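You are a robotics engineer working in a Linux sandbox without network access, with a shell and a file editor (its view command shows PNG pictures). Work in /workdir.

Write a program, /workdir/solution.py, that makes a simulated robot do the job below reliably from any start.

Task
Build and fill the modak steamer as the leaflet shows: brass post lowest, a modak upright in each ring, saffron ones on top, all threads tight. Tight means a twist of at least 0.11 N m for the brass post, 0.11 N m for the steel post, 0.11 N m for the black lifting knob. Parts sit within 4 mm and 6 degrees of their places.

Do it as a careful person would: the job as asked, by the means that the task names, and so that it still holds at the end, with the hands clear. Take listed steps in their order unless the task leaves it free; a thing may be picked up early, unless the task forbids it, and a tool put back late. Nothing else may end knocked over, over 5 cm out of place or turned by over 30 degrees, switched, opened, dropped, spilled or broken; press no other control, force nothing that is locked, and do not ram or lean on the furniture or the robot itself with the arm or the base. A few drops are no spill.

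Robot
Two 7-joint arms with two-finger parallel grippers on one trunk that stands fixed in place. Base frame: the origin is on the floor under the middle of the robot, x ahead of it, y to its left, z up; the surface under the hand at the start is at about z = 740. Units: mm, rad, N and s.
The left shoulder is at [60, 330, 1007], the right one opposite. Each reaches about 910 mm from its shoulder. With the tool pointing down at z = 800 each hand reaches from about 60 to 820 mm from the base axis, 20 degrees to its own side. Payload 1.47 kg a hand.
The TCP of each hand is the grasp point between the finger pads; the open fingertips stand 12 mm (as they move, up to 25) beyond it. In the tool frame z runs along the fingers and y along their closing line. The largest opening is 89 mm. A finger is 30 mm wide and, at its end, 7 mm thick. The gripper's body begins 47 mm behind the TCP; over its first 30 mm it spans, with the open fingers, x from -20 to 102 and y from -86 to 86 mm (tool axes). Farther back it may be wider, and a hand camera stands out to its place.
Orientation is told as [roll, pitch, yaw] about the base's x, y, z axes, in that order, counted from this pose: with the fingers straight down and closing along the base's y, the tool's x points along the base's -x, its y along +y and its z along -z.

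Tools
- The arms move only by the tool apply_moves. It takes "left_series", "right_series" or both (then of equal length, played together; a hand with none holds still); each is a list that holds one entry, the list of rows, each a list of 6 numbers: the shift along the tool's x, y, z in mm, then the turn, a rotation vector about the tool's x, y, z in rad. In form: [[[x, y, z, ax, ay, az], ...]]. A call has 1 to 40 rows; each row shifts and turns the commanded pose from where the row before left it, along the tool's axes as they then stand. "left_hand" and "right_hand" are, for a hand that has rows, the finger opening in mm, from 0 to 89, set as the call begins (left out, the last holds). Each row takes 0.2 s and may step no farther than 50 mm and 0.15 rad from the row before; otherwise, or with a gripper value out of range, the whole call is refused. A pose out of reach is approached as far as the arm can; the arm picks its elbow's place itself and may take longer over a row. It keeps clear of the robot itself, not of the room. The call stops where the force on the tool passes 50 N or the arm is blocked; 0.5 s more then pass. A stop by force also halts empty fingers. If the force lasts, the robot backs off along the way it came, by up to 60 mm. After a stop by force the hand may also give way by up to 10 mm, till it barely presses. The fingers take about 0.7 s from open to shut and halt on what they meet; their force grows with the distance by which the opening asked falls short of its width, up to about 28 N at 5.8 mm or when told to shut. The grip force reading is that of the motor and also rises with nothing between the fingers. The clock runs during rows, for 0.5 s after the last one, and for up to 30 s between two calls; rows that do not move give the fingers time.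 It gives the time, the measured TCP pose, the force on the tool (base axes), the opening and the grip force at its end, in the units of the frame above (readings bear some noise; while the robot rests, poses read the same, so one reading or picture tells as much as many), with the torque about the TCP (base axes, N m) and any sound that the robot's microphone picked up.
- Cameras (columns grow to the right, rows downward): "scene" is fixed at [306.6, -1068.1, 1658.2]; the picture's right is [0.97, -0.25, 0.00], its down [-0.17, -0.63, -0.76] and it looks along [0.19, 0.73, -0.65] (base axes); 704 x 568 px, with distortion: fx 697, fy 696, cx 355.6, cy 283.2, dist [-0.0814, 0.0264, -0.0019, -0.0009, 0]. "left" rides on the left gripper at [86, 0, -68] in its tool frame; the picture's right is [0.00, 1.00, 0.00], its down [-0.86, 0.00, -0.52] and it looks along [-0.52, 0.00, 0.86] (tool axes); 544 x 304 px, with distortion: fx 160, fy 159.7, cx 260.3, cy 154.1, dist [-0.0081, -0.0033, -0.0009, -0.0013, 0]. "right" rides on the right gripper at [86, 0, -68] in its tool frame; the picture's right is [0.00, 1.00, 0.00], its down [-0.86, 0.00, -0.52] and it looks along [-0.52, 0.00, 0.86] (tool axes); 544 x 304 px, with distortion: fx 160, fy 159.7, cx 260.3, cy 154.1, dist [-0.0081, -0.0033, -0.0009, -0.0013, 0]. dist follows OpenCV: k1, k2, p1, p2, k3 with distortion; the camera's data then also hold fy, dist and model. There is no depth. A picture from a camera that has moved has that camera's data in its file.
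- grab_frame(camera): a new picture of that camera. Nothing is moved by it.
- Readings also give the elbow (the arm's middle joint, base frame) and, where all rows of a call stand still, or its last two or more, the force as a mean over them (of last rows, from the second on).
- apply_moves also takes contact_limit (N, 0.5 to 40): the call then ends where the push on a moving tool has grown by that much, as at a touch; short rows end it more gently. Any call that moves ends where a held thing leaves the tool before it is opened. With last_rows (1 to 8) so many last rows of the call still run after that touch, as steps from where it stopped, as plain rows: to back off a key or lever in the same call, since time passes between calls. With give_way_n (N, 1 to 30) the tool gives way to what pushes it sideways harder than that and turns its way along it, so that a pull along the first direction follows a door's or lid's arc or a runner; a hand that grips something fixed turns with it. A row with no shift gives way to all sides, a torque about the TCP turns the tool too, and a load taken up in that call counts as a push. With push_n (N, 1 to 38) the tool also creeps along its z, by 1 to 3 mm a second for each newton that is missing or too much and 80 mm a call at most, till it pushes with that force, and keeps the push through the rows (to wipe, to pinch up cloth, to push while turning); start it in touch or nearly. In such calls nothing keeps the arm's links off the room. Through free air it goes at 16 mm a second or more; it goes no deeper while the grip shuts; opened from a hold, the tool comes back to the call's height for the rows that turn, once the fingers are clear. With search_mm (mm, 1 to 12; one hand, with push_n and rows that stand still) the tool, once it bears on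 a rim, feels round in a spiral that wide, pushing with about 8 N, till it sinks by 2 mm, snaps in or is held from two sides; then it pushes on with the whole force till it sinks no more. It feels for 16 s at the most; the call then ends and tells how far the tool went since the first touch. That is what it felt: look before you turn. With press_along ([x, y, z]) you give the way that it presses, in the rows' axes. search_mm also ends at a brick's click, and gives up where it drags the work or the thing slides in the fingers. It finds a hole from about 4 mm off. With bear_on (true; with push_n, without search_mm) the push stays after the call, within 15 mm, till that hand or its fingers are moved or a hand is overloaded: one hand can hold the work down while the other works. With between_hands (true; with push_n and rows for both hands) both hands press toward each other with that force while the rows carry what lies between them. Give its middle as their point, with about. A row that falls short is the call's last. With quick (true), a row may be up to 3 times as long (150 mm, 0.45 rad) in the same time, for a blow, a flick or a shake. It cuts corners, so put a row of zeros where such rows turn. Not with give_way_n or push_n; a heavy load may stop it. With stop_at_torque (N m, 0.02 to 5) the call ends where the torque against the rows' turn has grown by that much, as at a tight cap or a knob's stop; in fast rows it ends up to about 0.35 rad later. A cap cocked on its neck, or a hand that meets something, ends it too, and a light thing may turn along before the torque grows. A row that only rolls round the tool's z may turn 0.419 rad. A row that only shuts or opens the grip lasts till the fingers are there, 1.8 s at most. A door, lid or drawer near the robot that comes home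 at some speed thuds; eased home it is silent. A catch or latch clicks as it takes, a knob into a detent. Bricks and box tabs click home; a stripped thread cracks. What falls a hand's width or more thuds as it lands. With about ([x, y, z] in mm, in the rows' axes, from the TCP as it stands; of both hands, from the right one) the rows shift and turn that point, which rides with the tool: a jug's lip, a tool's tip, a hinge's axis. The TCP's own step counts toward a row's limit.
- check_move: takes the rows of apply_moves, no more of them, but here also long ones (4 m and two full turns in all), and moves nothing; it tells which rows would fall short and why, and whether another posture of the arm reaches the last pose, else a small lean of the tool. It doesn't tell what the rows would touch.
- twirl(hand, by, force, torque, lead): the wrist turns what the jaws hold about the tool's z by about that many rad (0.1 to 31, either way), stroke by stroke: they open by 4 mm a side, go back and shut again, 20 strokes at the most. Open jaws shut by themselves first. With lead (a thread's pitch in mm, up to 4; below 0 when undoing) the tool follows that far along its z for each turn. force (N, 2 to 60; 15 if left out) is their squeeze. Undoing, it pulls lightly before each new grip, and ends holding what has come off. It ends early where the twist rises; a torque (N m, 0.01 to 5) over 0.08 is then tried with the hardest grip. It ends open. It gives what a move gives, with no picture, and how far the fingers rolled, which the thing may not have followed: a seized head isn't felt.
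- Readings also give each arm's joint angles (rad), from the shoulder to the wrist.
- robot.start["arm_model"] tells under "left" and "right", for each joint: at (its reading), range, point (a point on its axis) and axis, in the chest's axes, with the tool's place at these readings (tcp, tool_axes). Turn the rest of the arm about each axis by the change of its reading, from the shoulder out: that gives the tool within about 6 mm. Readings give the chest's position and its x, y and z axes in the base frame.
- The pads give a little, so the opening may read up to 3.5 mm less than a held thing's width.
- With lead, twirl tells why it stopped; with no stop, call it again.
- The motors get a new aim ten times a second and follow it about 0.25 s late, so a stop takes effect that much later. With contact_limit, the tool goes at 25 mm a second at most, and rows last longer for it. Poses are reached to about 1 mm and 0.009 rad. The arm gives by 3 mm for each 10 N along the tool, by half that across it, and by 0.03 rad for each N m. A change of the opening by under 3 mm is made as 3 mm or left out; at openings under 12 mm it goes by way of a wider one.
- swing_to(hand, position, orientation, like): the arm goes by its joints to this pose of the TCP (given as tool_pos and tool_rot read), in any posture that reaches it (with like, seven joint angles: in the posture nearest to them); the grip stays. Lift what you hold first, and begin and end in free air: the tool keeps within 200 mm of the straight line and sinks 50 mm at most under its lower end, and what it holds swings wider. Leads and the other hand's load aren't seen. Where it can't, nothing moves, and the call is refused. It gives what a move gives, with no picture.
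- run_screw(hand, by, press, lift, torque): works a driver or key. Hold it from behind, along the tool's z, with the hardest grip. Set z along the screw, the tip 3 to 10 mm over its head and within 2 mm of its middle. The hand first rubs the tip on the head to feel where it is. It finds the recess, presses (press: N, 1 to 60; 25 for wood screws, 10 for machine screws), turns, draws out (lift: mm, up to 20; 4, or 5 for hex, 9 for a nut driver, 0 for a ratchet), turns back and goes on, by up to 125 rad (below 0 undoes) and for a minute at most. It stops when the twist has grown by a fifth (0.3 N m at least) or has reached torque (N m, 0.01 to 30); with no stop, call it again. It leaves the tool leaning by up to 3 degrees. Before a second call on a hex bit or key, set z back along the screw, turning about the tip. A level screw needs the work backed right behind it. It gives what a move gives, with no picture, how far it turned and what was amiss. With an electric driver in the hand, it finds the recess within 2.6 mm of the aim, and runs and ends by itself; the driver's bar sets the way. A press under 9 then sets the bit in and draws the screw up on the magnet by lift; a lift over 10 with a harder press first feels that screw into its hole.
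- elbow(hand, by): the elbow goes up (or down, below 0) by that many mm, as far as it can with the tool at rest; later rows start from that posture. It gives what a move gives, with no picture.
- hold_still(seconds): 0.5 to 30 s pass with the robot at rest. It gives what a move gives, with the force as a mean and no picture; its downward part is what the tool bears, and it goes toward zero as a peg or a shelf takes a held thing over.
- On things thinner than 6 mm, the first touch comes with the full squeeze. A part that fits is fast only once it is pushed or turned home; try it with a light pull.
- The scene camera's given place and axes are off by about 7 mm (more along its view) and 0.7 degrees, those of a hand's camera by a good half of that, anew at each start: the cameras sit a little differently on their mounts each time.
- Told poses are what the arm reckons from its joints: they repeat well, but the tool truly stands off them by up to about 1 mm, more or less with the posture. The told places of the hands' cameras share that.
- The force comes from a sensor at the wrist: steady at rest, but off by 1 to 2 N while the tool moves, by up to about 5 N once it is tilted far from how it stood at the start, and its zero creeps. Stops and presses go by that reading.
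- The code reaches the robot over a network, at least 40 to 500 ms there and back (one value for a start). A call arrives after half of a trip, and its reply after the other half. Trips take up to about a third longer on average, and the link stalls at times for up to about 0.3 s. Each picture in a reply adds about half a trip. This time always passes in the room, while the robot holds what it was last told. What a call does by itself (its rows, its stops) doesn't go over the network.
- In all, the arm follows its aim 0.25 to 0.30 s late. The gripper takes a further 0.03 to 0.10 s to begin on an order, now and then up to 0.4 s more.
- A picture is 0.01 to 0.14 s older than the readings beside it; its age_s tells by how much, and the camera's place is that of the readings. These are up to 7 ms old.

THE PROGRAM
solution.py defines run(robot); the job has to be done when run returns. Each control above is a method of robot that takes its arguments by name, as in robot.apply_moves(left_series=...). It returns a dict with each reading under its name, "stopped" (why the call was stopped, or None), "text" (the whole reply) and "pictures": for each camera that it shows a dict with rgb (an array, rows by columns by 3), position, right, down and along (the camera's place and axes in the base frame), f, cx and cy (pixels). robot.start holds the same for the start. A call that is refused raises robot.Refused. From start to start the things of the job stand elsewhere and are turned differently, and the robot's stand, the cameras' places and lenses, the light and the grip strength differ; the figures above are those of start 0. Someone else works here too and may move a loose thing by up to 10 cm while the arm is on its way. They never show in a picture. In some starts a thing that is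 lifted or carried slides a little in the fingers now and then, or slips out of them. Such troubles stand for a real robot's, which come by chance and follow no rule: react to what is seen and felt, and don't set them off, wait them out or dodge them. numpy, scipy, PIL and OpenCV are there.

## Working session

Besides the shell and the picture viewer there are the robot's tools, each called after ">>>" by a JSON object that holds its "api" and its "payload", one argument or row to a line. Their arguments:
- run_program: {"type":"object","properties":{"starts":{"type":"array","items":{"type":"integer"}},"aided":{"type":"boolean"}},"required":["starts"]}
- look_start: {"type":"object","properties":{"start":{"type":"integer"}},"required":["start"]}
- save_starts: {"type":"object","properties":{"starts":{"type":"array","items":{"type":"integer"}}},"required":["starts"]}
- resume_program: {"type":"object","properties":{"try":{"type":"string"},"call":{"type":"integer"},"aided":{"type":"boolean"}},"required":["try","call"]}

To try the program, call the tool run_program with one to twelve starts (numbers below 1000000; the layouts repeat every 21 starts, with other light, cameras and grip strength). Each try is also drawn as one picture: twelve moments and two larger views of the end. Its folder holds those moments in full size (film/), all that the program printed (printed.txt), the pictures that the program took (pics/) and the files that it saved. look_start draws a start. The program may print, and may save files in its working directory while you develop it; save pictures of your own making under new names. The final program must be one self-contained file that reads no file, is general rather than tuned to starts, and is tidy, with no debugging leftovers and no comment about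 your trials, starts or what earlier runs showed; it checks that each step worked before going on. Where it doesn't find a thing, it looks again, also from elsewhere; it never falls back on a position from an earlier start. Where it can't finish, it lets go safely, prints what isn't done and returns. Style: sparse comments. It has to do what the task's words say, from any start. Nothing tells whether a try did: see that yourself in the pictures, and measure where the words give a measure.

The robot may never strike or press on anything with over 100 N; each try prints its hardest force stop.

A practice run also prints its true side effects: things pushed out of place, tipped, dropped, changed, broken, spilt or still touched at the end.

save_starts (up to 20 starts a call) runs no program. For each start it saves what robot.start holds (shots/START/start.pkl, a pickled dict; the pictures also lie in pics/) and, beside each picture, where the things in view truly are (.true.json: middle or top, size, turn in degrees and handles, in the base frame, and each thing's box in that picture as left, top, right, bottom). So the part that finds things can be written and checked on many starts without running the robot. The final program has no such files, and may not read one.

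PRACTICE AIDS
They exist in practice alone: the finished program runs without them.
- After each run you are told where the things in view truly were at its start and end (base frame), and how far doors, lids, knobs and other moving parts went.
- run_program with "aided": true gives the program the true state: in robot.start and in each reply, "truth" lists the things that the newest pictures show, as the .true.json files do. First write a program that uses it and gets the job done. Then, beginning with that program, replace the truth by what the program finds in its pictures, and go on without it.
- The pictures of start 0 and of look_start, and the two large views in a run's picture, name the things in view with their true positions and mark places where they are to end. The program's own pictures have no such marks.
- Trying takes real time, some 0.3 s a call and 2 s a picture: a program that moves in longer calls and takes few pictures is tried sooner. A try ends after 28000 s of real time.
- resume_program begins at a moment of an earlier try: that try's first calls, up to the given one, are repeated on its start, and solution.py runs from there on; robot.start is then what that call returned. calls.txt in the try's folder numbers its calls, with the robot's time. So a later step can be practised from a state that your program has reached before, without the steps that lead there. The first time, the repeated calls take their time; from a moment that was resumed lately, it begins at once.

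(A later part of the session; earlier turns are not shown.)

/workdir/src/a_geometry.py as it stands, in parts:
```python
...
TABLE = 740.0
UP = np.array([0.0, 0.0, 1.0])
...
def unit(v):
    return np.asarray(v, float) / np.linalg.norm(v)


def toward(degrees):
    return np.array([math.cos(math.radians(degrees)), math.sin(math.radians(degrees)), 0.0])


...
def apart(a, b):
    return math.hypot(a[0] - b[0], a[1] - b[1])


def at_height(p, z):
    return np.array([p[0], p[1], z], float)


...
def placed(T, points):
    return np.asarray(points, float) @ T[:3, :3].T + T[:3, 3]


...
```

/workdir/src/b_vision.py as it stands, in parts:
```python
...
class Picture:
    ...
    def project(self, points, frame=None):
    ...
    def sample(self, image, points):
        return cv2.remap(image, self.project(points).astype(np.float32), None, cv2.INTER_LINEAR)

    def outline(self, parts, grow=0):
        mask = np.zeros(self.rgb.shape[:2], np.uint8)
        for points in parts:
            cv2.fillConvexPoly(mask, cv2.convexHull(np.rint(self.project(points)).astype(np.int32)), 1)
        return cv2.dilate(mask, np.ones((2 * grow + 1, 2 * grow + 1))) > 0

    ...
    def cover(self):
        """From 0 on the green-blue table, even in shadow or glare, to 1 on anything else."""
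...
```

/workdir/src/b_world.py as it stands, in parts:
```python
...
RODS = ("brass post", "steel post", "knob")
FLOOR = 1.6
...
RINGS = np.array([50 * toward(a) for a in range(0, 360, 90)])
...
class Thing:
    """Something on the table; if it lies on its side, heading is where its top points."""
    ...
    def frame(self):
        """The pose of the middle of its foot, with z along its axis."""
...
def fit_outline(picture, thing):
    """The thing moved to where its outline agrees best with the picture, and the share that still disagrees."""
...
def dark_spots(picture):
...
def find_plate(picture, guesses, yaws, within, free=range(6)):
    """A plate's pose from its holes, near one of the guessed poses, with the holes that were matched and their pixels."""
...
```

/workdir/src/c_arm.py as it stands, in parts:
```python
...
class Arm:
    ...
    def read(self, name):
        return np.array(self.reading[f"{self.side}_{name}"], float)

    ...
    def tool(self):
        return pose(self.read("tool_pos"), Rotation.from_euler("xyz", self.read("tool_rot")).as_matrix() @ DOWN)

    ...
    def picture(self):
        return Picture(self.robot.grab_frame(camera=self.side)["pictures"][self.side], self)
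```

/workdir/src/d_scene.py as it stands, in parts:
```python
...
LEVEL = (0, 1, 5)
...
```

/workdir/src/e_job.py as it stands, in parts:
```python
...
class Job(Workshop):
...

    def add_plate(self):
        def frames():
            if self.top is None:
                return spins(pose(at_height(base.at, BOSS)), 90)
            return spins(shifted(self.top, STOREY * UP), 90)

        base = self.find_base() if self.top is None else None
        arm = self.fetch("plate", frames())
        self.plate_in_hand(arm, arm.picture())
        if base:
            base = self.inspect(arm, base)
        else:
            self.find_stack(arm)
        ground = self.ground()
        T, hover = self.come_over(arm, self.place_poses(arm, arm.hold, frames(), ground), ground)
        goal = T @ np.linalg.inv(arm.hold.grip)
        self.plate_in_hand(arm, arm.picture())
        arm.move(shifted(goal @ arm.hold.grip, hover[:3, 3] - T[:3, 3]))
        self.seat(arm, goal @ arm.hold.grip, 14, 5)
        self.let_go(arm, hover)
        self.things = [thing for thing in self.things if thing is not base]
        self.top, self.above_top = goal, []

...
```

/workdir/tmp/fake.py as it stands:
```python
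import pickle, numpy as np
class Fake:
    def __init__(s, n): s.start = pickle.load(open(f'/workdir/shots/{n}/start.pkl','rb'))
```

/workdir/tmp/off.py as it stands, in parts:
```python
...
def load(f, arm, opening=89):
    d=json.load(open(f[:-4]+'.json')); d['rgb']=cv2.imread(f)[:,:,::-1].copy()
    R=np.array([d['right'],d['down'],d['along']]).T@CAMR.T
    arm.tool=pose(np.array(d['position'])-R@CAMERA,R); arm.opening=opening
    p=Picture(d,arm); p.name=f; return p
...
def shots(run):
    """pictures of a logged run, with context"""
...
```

View /workdir/tmp/o.png

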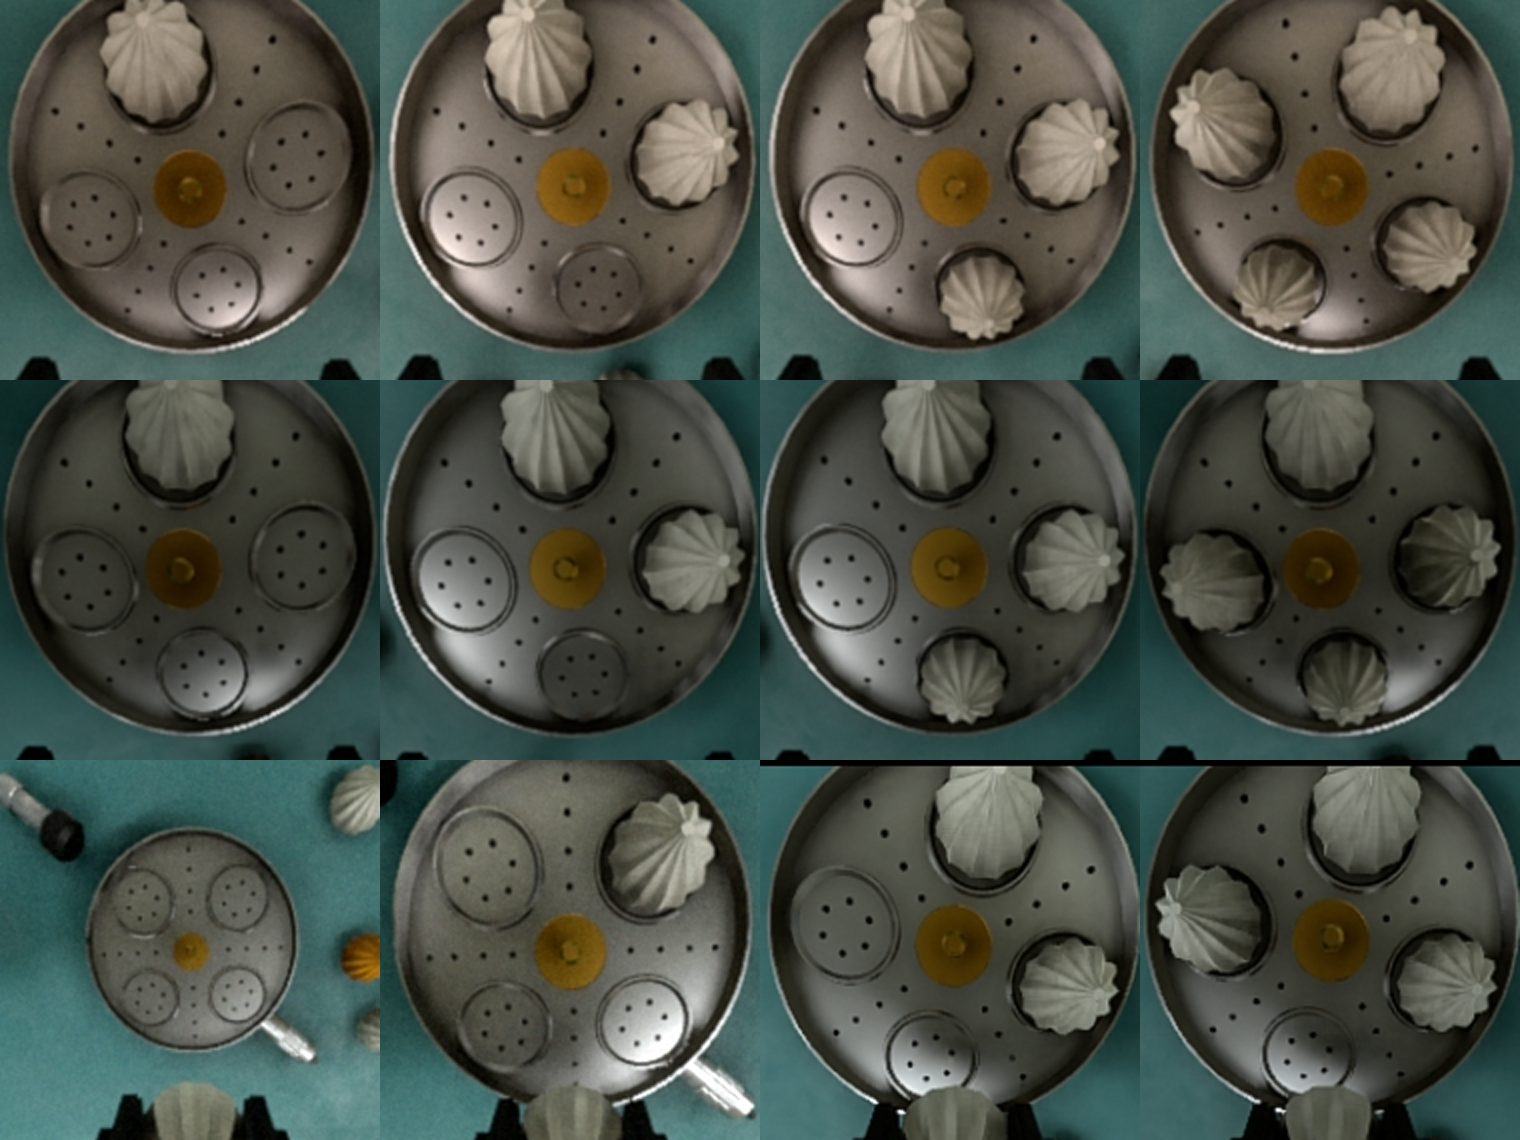

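```bash
cd /workdir && cat > tmp/m2.py <<'E'
exec(open('/workdir/tmp/off.py').read())
def find_pleats(picture, foot, within=9):
    zs = np.linspace(16, 36, 11)
    rs = np.interp(zs, (12, 19, 26, 34, 41), (18.8, 17.2, 13, 6.5, 2.5)) - 0.8
    circle = np.array([toward(a) for a in range(0, 360, 3)])
    skin = rs[:, None, None] * circle + zs[:, None, None] * UP
    facing = (circle - np.gradient(rs, zs)[:, None, None] * UP) @ unit(picture.frame[:3, 3] - foot) > 0.25
    grey = np.log(picture.rgb.astype(np.float32).mean(axis=2) + 10)
    def agreement(offset):
        seen = picture.sample(grey, foot + [*offset, 0] + skin)
        ripple = facing * np.clip(seen - ndimage.uniform_filter1d(seen, 10, axis=1, mode="wrap"), -0.12, 0.12)
        return (ripple.sum(axis=0) ** 2 / np.maximum(facing.sum(axis=0), 1)).sum() / ((ripple ** 2).sum() + 1e-4 * facing.sum())
    best = max(itertools.product(np.arange(-within, within + 1, 1.0), repeat=2), key=agreement)
    best = max((np.add(best, d) for d in itertools.product(np.arange(-0.8, 0.9, 0.2), repeat=2)), key=agreement)
    return best, agreement(best)
for s in (0,3,6):
    P=[p for p in shots(f'/workdir/runs/024_start{s}') if p.info['ctx'][-1:]==['find_stack'] and p.info['top'][2,3]<800]
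    for p in P:
        t0=time.time()
        f=find_plate(p,[p.info['top']],np.arange(-12,12.1,1.5),10,LEVEL)
        if not f: print('none'); continue
        out=[]
        for ring in RINGS:
            o,sc=find_pleats(p,placed(f[0],ring+FLOOR*UP))
            out.append('%s%5.1f %5.1f %.2f'%('*' if any(apart(ring,at)<5 for _,at in p.info['above']) else ' ',*o,sc))
        print(s,len(f[1]),'%3.0f'%(p.frame[2,3]-f[0][2,3]),' | '.join(out),'%.1fs'%(time.time()-t0))
E
python3 tmp/m2.py
```

```text
0 40 160   -9.8   8.6 0.52 |   -9.4   6.2 0.47 |   -1.8  -8.0 0.66 |    0.2  -0.2 0.48 0.3s
0 40 160    0.2   6.0 0.55 |   -8.2  -0.0 0.59 |    8.2  -5.8 0.55 |    7.2   8.6 0.57 0.3s
0 34 160   -0.4   6.8 0.67 |   -8.0   2.0 0.55 |    0.6  -6.2 0.59 | *  0.2   1.0 0.69 0.3s
0 34 161   -3.4   6.6 0.58 |   -6.4   1.8 0.59 |    3.0  -7.2 0.52 | * -0.0   1.4 0.63 0.3s
0 28 160 *  0.6   0.8 0.81 |   -6.8   0.2 0.59 |   -9.2  -9.2 0.59 | *  0.4   1.4 0.72 0.3s
0 28 160 *  0.6   0.4 0.77 |   -7.8  -0.6 0.58 |   -5.2  -5.6 0.57 | *  0.2   1.0 0.65 0.3s
0 22 160 *  0.6   0.6 0.80 |   -6.8   1.8 0.61 | *  0.2  -0.8 0.72 | *  0.4   1.6 0.70 0.3s
0 23 160 *  0.6   0.4 0.75 |   -6.8   3.0 0.57 | *  0.4  -0.4 0.70 | *  0.2   1.6 0.61 0.3s
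0 18 160 *  0.6   0.4 0.77 | * -1.0   1.6 0.77 | *  0.4  -0.6 0.76 | * -0.0   1.2 0.65 0.3s
0 14 176 *  0.8   0.4 0.63 | *  9.2  -5.4 0.44 | *  0.6  -1.0 0.63 | * -0.0   1.2 0.74 0.3s
3 39 157   -1.8  -2.0 0.34 |    3.0   7.4 0.51 |   -9.0  -7.6 0.45 |   -4.8  -4.0 0.47 0.3s
3 40 157   -1.8  -1.4 0.43 |    5.4   5.0 0.50 |   -7.8  -9.8 0.43 |   -0.6  -3.8 0.45 0.3s
3 39 156    7.0   2.6 0.55 |    0.6   4.2 0.57 |   -5.4   1.0 0.60 |    3.0  -7.2 0.54 0.3s
3 34 157 *  3.4  -7.8 0.61 |   -1.4   4.0 0.62 |   -6.4   0.8 0.60 |   -0.6  -7.4 0.57 0.3s
3 35 156 *  1.2  -1.6 0.69 |   -0.4   4.6 0.57 |   -5.6   1.4 0.60 |    2.6  -7.4 0.57 0.3s
3 28 157 *  1.2  -1.6 0.73 | * -0.4   0.6 0.72 |   -5.0  -1.0 0.61 |   -3.0  -6.2 0.57 0.3s
3 29 157 *  1.2  -1.4 0.72 | * -0.4   0.2 0.78 |   -4.8   2.0 0.60 |    3.8  -7.8 0.55 0.3s
3 22 157 *  1.4  -1.6 0.71 | * -0.4   0.4 0.73 |   -4.8   1.6 0.63 | *  0.2   0.4 0.76 0.3s
3 23 156 *  1.2  -2.0 0.70 | * -0.4   0.4 0.78 |   -5.6   0.8 0.62 | *  0.4   0.6 0.66 0.3s
3 17 156 *  4.0  -4.0 0.61 | * -0.6  -0.4 0.57 | * -1.0  -1.0 0.70 | *  0.4   0.2 0.76 0.3s
3 14 188 *  1.0  -2.2 0.74 | * -0.6  -0.6 0.61 | * -0.8   1.6 0.48 | *  0.6   1.0 0.69 0.3s
6 40 161    8.2   4.0 0.49 |   -7.8  -9.8 0.43 |   -2.0  -4.6 0.42 |    1.2  -0.8 0.42 0.3s
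none
6 40 262    5.8   9.2 0.39 |   -9.8   9.8 0.51 |   -9.8  -9.4 0.48 |    9.8  -9.8 0.40 0.3s
6 34 162    6.4   2.2 0.62 |   -7.0   4.8 0.55 |   -6.8  -1.6 0.59 | * -0.8  -1.6 0.81 0.3s
6 34 162    6.4   2.2 0.63 |   -6.8   4.0 0.52 |   -7.0  -1.6 0.59 | * -1.0  -1.6 0.81 0.3s
6 29 162 *  0.8  -0.2 0.66 |   -3.0   6.8 0.59 |   -7.2  -2.0 0.57 | * -1.0  -1.4 0.59 0.3s
6 28 158 *  1.8   0.2 0.76 |   -2.0   5.8 0.54 |   -6.8   1.6 0.47 | * -1.0  -1.2 0.70 0.3s
6 22 157 *  1.4  -0.0 0.71 | * -1.0   0.4 0.85 |   -7.0  -1.4 0.56 | * -1.2  -1.6 0.71 0.3s
6 22 158 *  0.6  -0.6 0.78 | * -1.4   0.8 0.80 |   -7.2   1.2 0.49 | * -0.8  -0.8 0.68 0.3s
6 16 158 * -0.4  -0.8 0.73 | * -1.4   1.0 0.82 | * -0.2  -0.0 0.75 | * -1.0  -1.2 0.71 0.3s
6 15 193 *  1.2  -0.4 0.69 | * -0.8  -0.0 0.64 | *  9.0   5.6 0.45 | * -1.0  -1.4 0.66 0.3s
```

```bash
cd /workdir && python3 - <<'E'
s=open('tmp/m2.py').read()
a=s.index('def find_pleats'); b=s.index('for s in (0,3,6)')
s=s[:a]+'''def find_pleats(picture, foot, within=9):
    zs, angles = np.linspace(14, 35, 12), np.arange(0, 360, 3)
    rs = np.interp(zs, (12, 19, 26, 34, 41), (18.8, 17.2, 13, 6.5, 2.5)) - 1.0
    circle = np.array([toward(a) for a in angles])
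    skin = rs[:, None, None] * circle + zs[:, None, None] * UP
    normals = circle - np.gradient(rs, zs)[:, None, None] * UP
    facing = np.clip(normals @ unit(picture.frame[:3, 3] - foot - 25 * UP) / np.linalg.norm(normals, axis=2) - 0.2, 0, 0.4)
    wave = np.exp(12j * np.radians(angles))
    grey = np.log(picture.rgb.astype(np.float32).mean(axis=2) + 10)
    def agreement(offset):
        seen = picture.sample(grey, foot + [*offset, 0] + skin)
        ripple = seen - ndimage.uniform_filter1d(seen, 10, axis=1, mode="wrap")
        ripple /= np.sqrt(ndimage.uniform_filter1d(ripple ** 2, 10, axis=1, mode="wrap") + 0.02 ** 2)
        return np.abs(ndimage.uniform_filter1d((facing * ripple).sum(axis=0) * wave, 30, mode="wrap")).sum() / facing.sum()
    best = max(itertools.product(np.arange(-within, within + 1, 1.0), repeat=2), key=agreement)
    best = max((np.add(best, d) for d in itertools.product(np.arange(-0.8, 0.9, 0.2), repeat=2)), key=agreement)
    return best, agreement(best)
'''+s[b:]
open('tmp/m2.py','w').write(s)
E
python3 tmp/m2.py
```

```text
0 40 160   -2.2   8.8 0.18 |   -9.8  -1.4 0.19 |    8.8  -3.6 0.17 |    0.4   2.0 0.19 0.3s
0 40 160   -3.4   7.2 0.20 |   -6.2  -0.6 0.20 |    0.6  -9.6 0.18 |    5.8  -5.8 0.19 0.3s
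0 34 160   -0.6   9.0 0.18 |   -9.2   0.4 0.22 |   -2.4  -8.0 0.17 | *  0.6   0.8 0.43 0.4s
0 34 161   -2.4   7.4 0.20 |   -5.8  -1.2 0.21 |    3.4  -7.4 0.18 | * -0.0   1.0 0.37 0.3s
0 28 160 *  0.8   1.8 0.52 |   -6.2   0.8 0.21 |    2.8  -9.8 0.19 | *  1.0   1.0 0.41 0.3s
0 28 160 *  1.0   1.8 0.48 |   -8.6  -0.0 0.21 |   -4.4  -7.8 0.18 | *  0.4   0.6 0.36 0.3s
0 22 160 *  0.8   1.8 0.51 |   -6.4   0.6 0.21 | * -0.0  -2.2 0.50 | *  1.0   1.0 0.40 0.3s
0 23 160 *  1.0   1.8 0.44 |   -5.8   0.6 0.22 | * -0.0  -2.6 0.48 | * -0.0   0.2 0.32 0.3s
0 18 160 *  0.8   1.6 0.49 | * -2.4   1.8 0.48 | * -0.2  -2.2 0.52 | *  0.6   0.8 0.38 0.4s
0 14 176 *  1.0   2.2 0.36 | *  2.2   8.6 0.20 | *  0.6  -2.4 0.47 | *  0.8   0.8 0.43 0.4s
3 39 157    1.6   3.0 0.20 |    3.6   7.6 0.20 |    5.0   2.0 0.18 |   -6.0  -0.2 0.16 0.4s
3 40 157   -1.2  -2.2 0.20 |    4.4   6.8 0.18 |   -9.0  -5.8 0.18 |    5.8  -6.6 0.19 0.4s
3 39 156    7.8  -2.2 0.18 |    5.8   5.0 0.21 |   -4.6  -1.4 0.20 |    3.4  -8.2 0.19 0.4s
3 34 157 *  1.8  -2.0 0.39 |    4.6   4.4 0.19 |   -9.0  -2.6 0.22 |   -5.2  -7.8 0.19 0.3s
3 35 156 *  1.8  -2.0 0.44 |    5.0   4.8 0.18 |   -5.0  -1.4 0.20 |    4.2  -8.6 0.20 0.4s
3 28 157 *  2.0  -1.8 0.46 | * -0.4   1.4 0.50 |   -4.2  -0.2 0.22 |    5.2  -8.2 0.18 0.4s
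3 29 157 *  1.8  -1.8 0.45 | * -0.2   1.4 0.48 |   -4.8  -1.0 0.19 |    4.6  -8.6 0.20 0.4s
3 22 157 *  2.0  -1.8 0.45 | * -0.6   1.2 0.50 |   -4.6  -0.2 0.21 | * -0.0  -0.6 0.53 0.4s
3 23 156 *  1.8  -2.0 0.44 | * -0.2   1.4 0.48 |   -5.0  -1.4 0.20 | * -0.2  -1.0 0.46 0.4s
3 17 156 *  1.6  -2.0 0.40 | * -1.0   1.6 0.32 | * -2.2  -0.6 0.47 | *  0.6  -0.6 0.50 0.4s
3 14 188 *  1.4  -2.0 0.45 | * -0.2   0.6 0.32 | * -0.2   1.2 0.30 | *  0.8  -0.4 0.44 0.4s
6 40 161    1.0   3.2 0.19 |   -7.6  -9.8 0.18 |   -5.6  -8.8 0.17 |    1.4   0.2 0.18 0.4s
none
6 40 262    3.6  -1.2 0.19 |    1.8  -5.6 0.18 |   -3.6   0.4 0.17 |   -1.2   6.2 0.19 0.3s
6 34 162    6.2   1.4 0.23 |   -7.6   6.2 0.25 |   -8.8  -2.0 0.20 | * -0.6  -2.6 0.47 0.4s
6 34 162    7.0   2.6 0.21 |   -7.0   6.0 0.21 |   -9.6  -2.2 0.19 | * -0.8  -2.6 0.48 0.4s
6 29 162 *  2.4  -0.0 0.36 |   -0.4   2.2 0.20 |   -7.8  -4.8 0.22 | * -0.8  -3.0 0.39 0.4s
6 28 158 *  1.8   0.6 0.32 |   -6.2   4.4 0.19 |   -8.2   3.2 0.18 | * -0.8  -2.6 0.49 0.3s
6 22 157 *  2.2   0.2 0.41 | * -1.4   1.6 0.53 |   -7.0  -4.0 0.19 | * -1.2  -2.6 0.48 0.3s
6 22 158 *  1.6   0.2 0.29 | * -1.6   1.8 0.48 |   -8.4   2.8 0.19 | * -1.0  -2.6 0.49 0.3s
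6 16 158 *  1.0  -2.0 0.24 | * -1.6   2.0 0.48 | * -1.6  -0.0 0.48 | * -0.8  -2.6 0.48 0.3s
6 15 193 *  1.4  -0.0 0.42 | * -1.4   1.8 0.42 | *  7.8   9.6 0.16 | * -0.6  -1.8 0.42 0.3s
```

```bash
cd /workdir && python3 - <<'E'
s=open('tmp/m2.py').read()
b=s.index('for s in (0,3,6)')
s=s[:b].replace("- 1.0\n","+ DR\n").replace("foot + [*offset, 0] + skin","foot + [*offset, DZ] + skin")+'''
D=[]
for s in (0,3,6):
    P=[p for p in shots(f'/workdir/runs/024_start{s}') if p.info['ctx'][-1:]==['find_stack'] and p.info['top'][2,3]<800]
    for p in P:
        f=find_plate(p,[p.info['top']],np.arange(-12,12.1,1.5),10,LEVEL)
        if f: D+=[(p,placed(f[0],at),f[0][:3,:3]@unit(at[:2].tolist()+[0])) for k,at in p.info['above'] if k is not None and np.linalg.norm(at[:2])>9]
for DR,DZ in itertools.product((-1,0,1),(0,2,4)):
    r=[(*find_pleats(p,ft,4),o) for p,ft,o in D]
    print(DR,DZ,'radial %.2f'%np.mean([a@o[:2] for a,_,o in r]),'rms %.2f'%np.sqrt(np.mean([a@a for a,_,o in r])),'score %.3f'%np.mean([b for _,b,o in r]),np.sort([b for _,b,o in r])[:6])
'''
open('tmp/m3.py','w').write(s)
E
python3 tmp/m3.py
```

```text
-1 0 radial 1.51 rms 2.27 score 0.425 [0.12 0.15 0.24 0.29 0.3  0.32]
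-1 2 radial 0.65 rms 1.77 score 0.425 [0.11 0.15 0.24 0.29 0.3  0.32]
-1 4 radial -0.18 rms 1.69 score 0.424 [0.11 0.15 0.25 0.29 0.3  0.31]
0 0 radial 1.01 rms 1.99 score 0.428 [0.12 0.15 0.26 0.3  0.32 0.32]
0 2 radial 0.11 rms 1.79 score 0.426 [0.11 0.15 0.27 0.31 0.31 0.31]
0 4 radial -0.75 rms 1.95 score 0.425 [0.11 0.15 0.27 0.31 0.31 0.32]
1 0 radial 0.41 rms 1.91 score 0.428 [0.11 0.15 0.29 0.31 0.31 0.33]
1 2 radial -0.39 rms 1.86 score 0.428 [0.12 0.16 0.29 0.31 0.31 0.33]
1 4 radial -1.31 rms 2.29 score 0.426 [0.12 0.15 0.3  0.31 0.32 0.33]
```

```bash
cd /workdir && python3 - <<'E'
s=open('tmp/m3.py').read()
s=s[:s.index('D=[]')]+'''
DR,DZ=0,2
for s in (0,3,6):
    allt={}
    for f in glob.glob(f'/workdir/shots/{s}/pics/*.true.json'):
        t=json.load(open(f)); t=t if isinstance(t,list) else t.get('things',t)
        for x in t: allt[(x['name'],tuple(x['centre']))]=x
    T=[np.array(c[:2]) for (n,c) in allt if 'modak' in n]
    P=[p for p in shots(f'/workdir/runs/024_start{s}') if p.info['ctx'][-1:]==['inspect']]
    for p in P:
        for t in T:
            if apart(t,p.frame[:3,3])<110 and p.frame[2,3]<1000 and any(apart(t,at)<9 for k,at,*_ in p.info['things']):
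                o,sc=find_pleats(p,at_height(t,TABLE),6); b,m=fit_outline(p,Thing('white modak',t))
                print(s,p.arm.side,t,'eye',(p.frame[:3,3]-at_height(t,TABLE)).round(0),'pleats',o,'%.2f'%sc,'outline',b.at-t,'%.2f'%m)
'''
open('tmp/m4.py','w').write(s)
E
python3 tmp/m4.py
```

```text
0 right [ 781. -218.] eye [ 45.  81. 165.] pleats [-0.4  2.8] 0.49 outline [0.56 3.27] 0.07
0 right [745. -29.] eye [ -0.   0. 162.] pleats [-1.6  2.6] 0.34 outline [-0.    1.42] 0.05
0 right [745. -29.] eye [ -1.   2. 162.] pleats [-0.  -6.2] 0.08 outline [-73.88   9.66] 0.00
0 right [ 564. -367.] eye [-55. -69. 162.] pleats [-0.4 -0.8] 0.42 outline [0.4  0.21] 0.09
0 right [ 509. -440.] eye [  0.   4. 162.] pleats [-0.6  1.4] 0.53 outline [0.33 1.51] 0.04
0 right [ 519. -171.] eye [ 92. -12. 161.] pleats [0.8 3. ] 0.54 outline [0.48 2.81] 0.08
0 right [ 611. -184.] eye [  0.   1. 161.] pleats [-1.2  1.4] 0.53 outline [-0.26  1.54] 0.05
0 right [ 519. -171.] eye [ -1.   3. 162.] pleats [-1.2  1.6] 0.53 outline [-0.46  1.73] 0.05
0 right [ 455. -246.] eye [ 63.  78. 162.] pleats [-0.2  2.4] 0.48 outline [-0.61  2.56] 0.19
0 right [ 734. -297.] eye [-21.  86. 162.] pleats [-0.6  3.2] 0.55 outline [-0.26  2.07] 0.09
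0 right [ 781. -218.] eye [-68.   7. 162.] pleats [-4.8  0.6] 0.30 outline [-1.86  0.67] 0.04
0 right [ 734. -297.] eye [-21.  91. 162.] pleats [-0.8  3. ] 0.55 outline [-0.4   3.71] 0.07
0 right [ 781. -218.] eye [-68.  12. 162.] pleats [-1.   1.2] 0.44 outline [-0.31  1.33] 0.09
0 right [ 734. -297.] eye [-21.  92. 162.] pleats [-0.6  3. ] 0.57 outline [-0.44  2.11] 0.10
0 right [ 781. -218.] eye [-68.  13. 162.] pleats [-4.2  1. ] 0.31 outline [-1.91  0.83] 0.04
0 right [ 734. -297.] eye [-20.  92. 162.] pleats [-0.6  3.2] 0.52 outline [-0.66  3.86] 0.07
0 right [ 781. -218.] eye [-67.  13. 162.] pleats [-0.8  1.2] 0.43 outline [-0.21  1.37] 0.09
3 right [ 532. -268.] eye [  3.  -5. 158.] pleats [-1.4 -1.4] 0.53 outline [-0.66 -1.24] 0.03
3 right [ 496. -337.] eye [ 39.  64. 158.] pleats [-0.2 -1.2] 0.54 outline [ 0.02 -0.76] 0.14
3 right [472. -60.] eye [ -3.  -8. 158.] pleats [-1.8 -1.8] 0.47 outline [-0.92 -1.53] 0.03
3 right [565. -84.] eye [-96.  16. 158.] pleats [-6.8 -6.8] 0.00 outline [0. 0.] 0.00
3 right [ 670. -108.] eye [-102.   20.  159.] pleats [-2.2 -1.4] 0.37 outline [-1.11 -1.34] 0.06
3 right [565. -84.] eye [  3.  -4. 159.] pleats [-1.8 -1.6] 0.53 outline [-0.84 -1.37] 0.03
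3 right [ 605. -363.] eye [  3.  -7. 159.] pleats [-1.6 -1.2] 0.53 outline [-0.88 -1.25] 0.03
3 right [ 757. -132.] eye [ 84. -24. 159.] pleats [-0.2 -1.6] 0.51 outline [-0.58 -2.1 ] 0.04
3 right [ 754. -212.] eye [ 87.  56. 159.] pleats [ 0.4 -1.6] 0.53 outline [-0.01 -0.02] 0.02
3 right [ 757. -132.] eye [ 86. -21. 160.] pleats [-0.2 -1.8] 0.49 outline [-0.46 -1.94] 0.04
3 right [ 754. -212.] eye [ 89.  59. 160.] pleats [ 0.8 -1.2] 0.51 outline [0.19 0.24] 0.02
3 right [ 757. -132.] eye [ 86. -22. 159.] pleats [-0.2 -1.4] 0.51 outline [-0.54 -1.82] 0.04
3 right [ 754. -212.] eye [ 89.  58. 159.] pleats [ 0.8 -0.8] 0.49 outline [-0.06  0.29] 0.02
3 right [ 757. -132.] eye [ 86. -21. 158.] pleats [-0.4 -1.6] 0.51 outline [-0.76 -1.91] 0.04
3 right [ 754. -212.] eye [ 89.  59. 158.] pleats [ 0.8 -1. ] 0.50 outline [-0.35  0.06] 0.01
6 left [400. -28.] eye [ 37.  59. 164.] pleats [-0.8 -0. ] 0.52 outline [-1.07  0.08] 0.04
6 right [400. -28.] eye [ 25.  59. 159.] pleats [-2.2 -1.4] 0.48 outline [-1.97 -1.35] 0.02
6 left [400. -28.] eye [ -2.  -0. 165.] pleats [-1.6 -1. ] 0.49 outline [-0.88 -0.64] 0.03
6 left [ 473. -118.] eye [ -3.  -1. 164.] pleats [-1.8 -1.2] 0.48 outline [-0.86 -0.71] 0.03
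6 left [ 539. -129.] eye [-69.  10. 164.] pleats [-5.2 -1. ] 0.25 outline [-2.88 -0.8 ] 0.04
6 right [ 647. -164.] eye [-95. -52. 160.] pleats [-6.8 -6.8] 0.00 outline [0. 0.] 0.00
6 right [ 560. -213.] eye [ -8.  -3. 160.] pleats [-2.6 -1.6] 0.49 outline [-1.51 -1.91] 0.03
6 right [ 539. -129.] eye [ 13. -87. 160.] pleats [-1.4 -2.8] 0.55 outline [-0.61 -1.88] 0.17
6 right [ 583. -301.] eye [-31.  85. 160.] pleats [-2.2 -0.4] 0.58 outline [-1.53 -0.97] 0.12
6 right [ 647. -164.] eye [ -6.  -7. 159.] pleats [-2.8 -1.4] 0.52 outline [-1.87 -1.43] 0.03
6 right [ 539. -129.] eye [-37.  85. 159.] pleats [-2.4 -0.6] 0.58 outline [-1.55 -1.31] 0.13
6 right [ 539. -129.] eye [-19.  87. 160.] pleats [-2.2 -1. ] 0.52 outline [-1.92 -1.11] 0.13
6 right [ 539. -129.] eye [-19.  91. 160.] pleats [-1.4 -1. ] 0.46 outline [-1.35 -1.17] 0.19
6 right [ 539. -129.] eye [-19.  91. 160.] pleats [-1.6 -0.8] 0.44 outline [-1.54 -1.32] 0.19
```

```bash
cd /workdir && cat > tmp/m5.py <<'E'
exec(open('/workdir/tmp/off.py').read())
ims=[]
for s in (0,3,6):
    for k,p in enumerate(shots(f'/workdir/runs/024_start{s}')):
        if p.load is not None and len(p.load) and np.ptp(p.load[:,1])>100 and p.info['ctx'][-1]=='add_plate':
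            im=cv2.resize(p.rgb[:,:,::-1],None,fx=2,fy=2,interpolation=cv2.INTER_CUBIC)
            for u,v in dark_spots(p): cv2.circle(im,(int(2*u+.5),int(2*v+.5)),6,(0,0,255))
            c=p.project(placed(p.tool,p.load.mean(axis=0))); x0=int(np.clip(2*c[0]-250,0,1088-500))
            im=im[180:560,x0:x0+500].copy(); cv2.putText(im,f'{s} {k+1}',(4,20),0,.6,(0,255,255)); ims.append(im)
print(len(ims))
ims=ims[2:5]+ims[-3:]
cv2.imwrite('tmp/o.png',np.vstack([np.hstack(ims[i:i+3]) for i in range(0,6,3)]))
E
python3 tmp/m5.py; grep -h -A1 "> plate_in_hand" runs/024*/log.txt | grep holes | cut -c1-30
```

```text
13
   holes (39, 'T[506.57 176.8 
   holes (38, 'T[619.02 -49.19
   holes None
   holes (15, 'T[696.95 439.97
   holes (15, 'T[620.72 -49.18
   holes (39, 'T[542.38 284.89
   holes (35, 'T[612.01  63.39
   holes (39, 'T[515.47 514.26
   holes (39, 'T[614.29  61.13
   holes (39, 'T[546.65 210.94
   holes (39, 'T[618.77   1.38
   holes (39, 'T[614.58 467.81
   holes (38, 'T[617.81  -5.37
```

View /workdir/tmp/o.png

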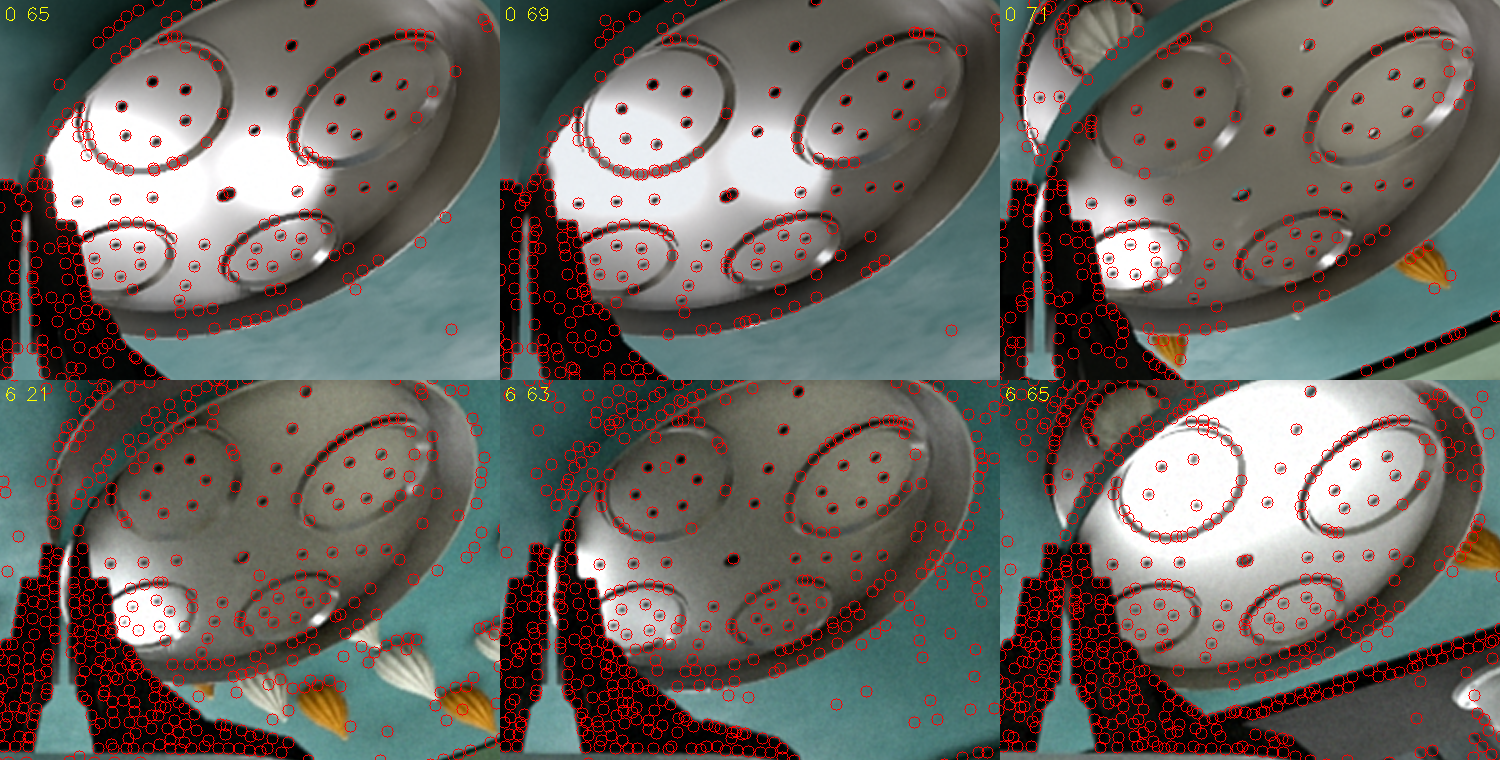

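```bash
cd /workdir && cat > tmp/m6.py <<'E'
exec(open('/workdir/tmp/off.py').read())
ims=[]
for s in (0,3,6):
    for k,p in enumerate(shots(f'/workdir/runs/024_start{s}')):
        if p.info['ctx'][-1]=='pick':
            t=min((Thing(*t) for t in p.info['things']),key=lambda t:apart(t.at,p.tool[:3,3]))
            if t.kind not in RODS: continue
            out=[]
            for T in (t,Thing(t.kind,t.at+25*toward(t.heading+90)[:2],t.heading,t.lying)):
                m=p.outline(T.parts)&p.unblocked; out.append('%d %.2f'%(m.sum(),p.cover[m].mean()))
            print(s,k+1,t.kind,t.lying,out)
            im=p.rgb[:,:,::-1].copy(); cs,_=cv2.findContours(p.outline(t.parts,2).astype(np.uint8),0,1); cv2.drawContours(im,cs,-1,(0,0,255))
            ims.append(np.vstack([im[70:290,160:360],cv2.cvtColor((p.cover*255).astype(np.uint8),8)[70:290,160:360]]))
ims=ims[:16]
while len(ims)%8: ims.append(ims[0]*0)
cv2.imwrite('tmp/o.png',np.vstack([np.hstack(ims[i:i+8]) for i in range(0,len(ims),8)]))
E
python3 tmp/m6.py
```

```text
0 36 brass post True ['1869 0.97', '1994 0.07']
0 39 brass post True ['1723 0.95', '189 0.13']
0 42 brass post False ['1015 0.70', '1027 0.15']
0 73 steel post True ['1909 0.79', '1014 0.00']
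0 75 steel post True ['1868 0.79', '1024 0.00']
0 77 steel post True ['1914 0.78', '1016 0.00']
0 79 steel post True ['1910 0.78', '1024 0.00']
3 36 brass post True ['1707 0.95', '304 0.00']
3 39 brass post False ['1048 0.60', '601 0.00']
3 41 brass post False ['1036 0.63', '592 0.00']
3 45 brass post False ['1047 0.69', '599 0.00']
6 37 brass post True ['1774 0.93', '212 0.03']
6 40 brass post False ['1065 0.61', '1066 0.03']
6 42 brass post False ['989 0.59', '440 0.15']
```

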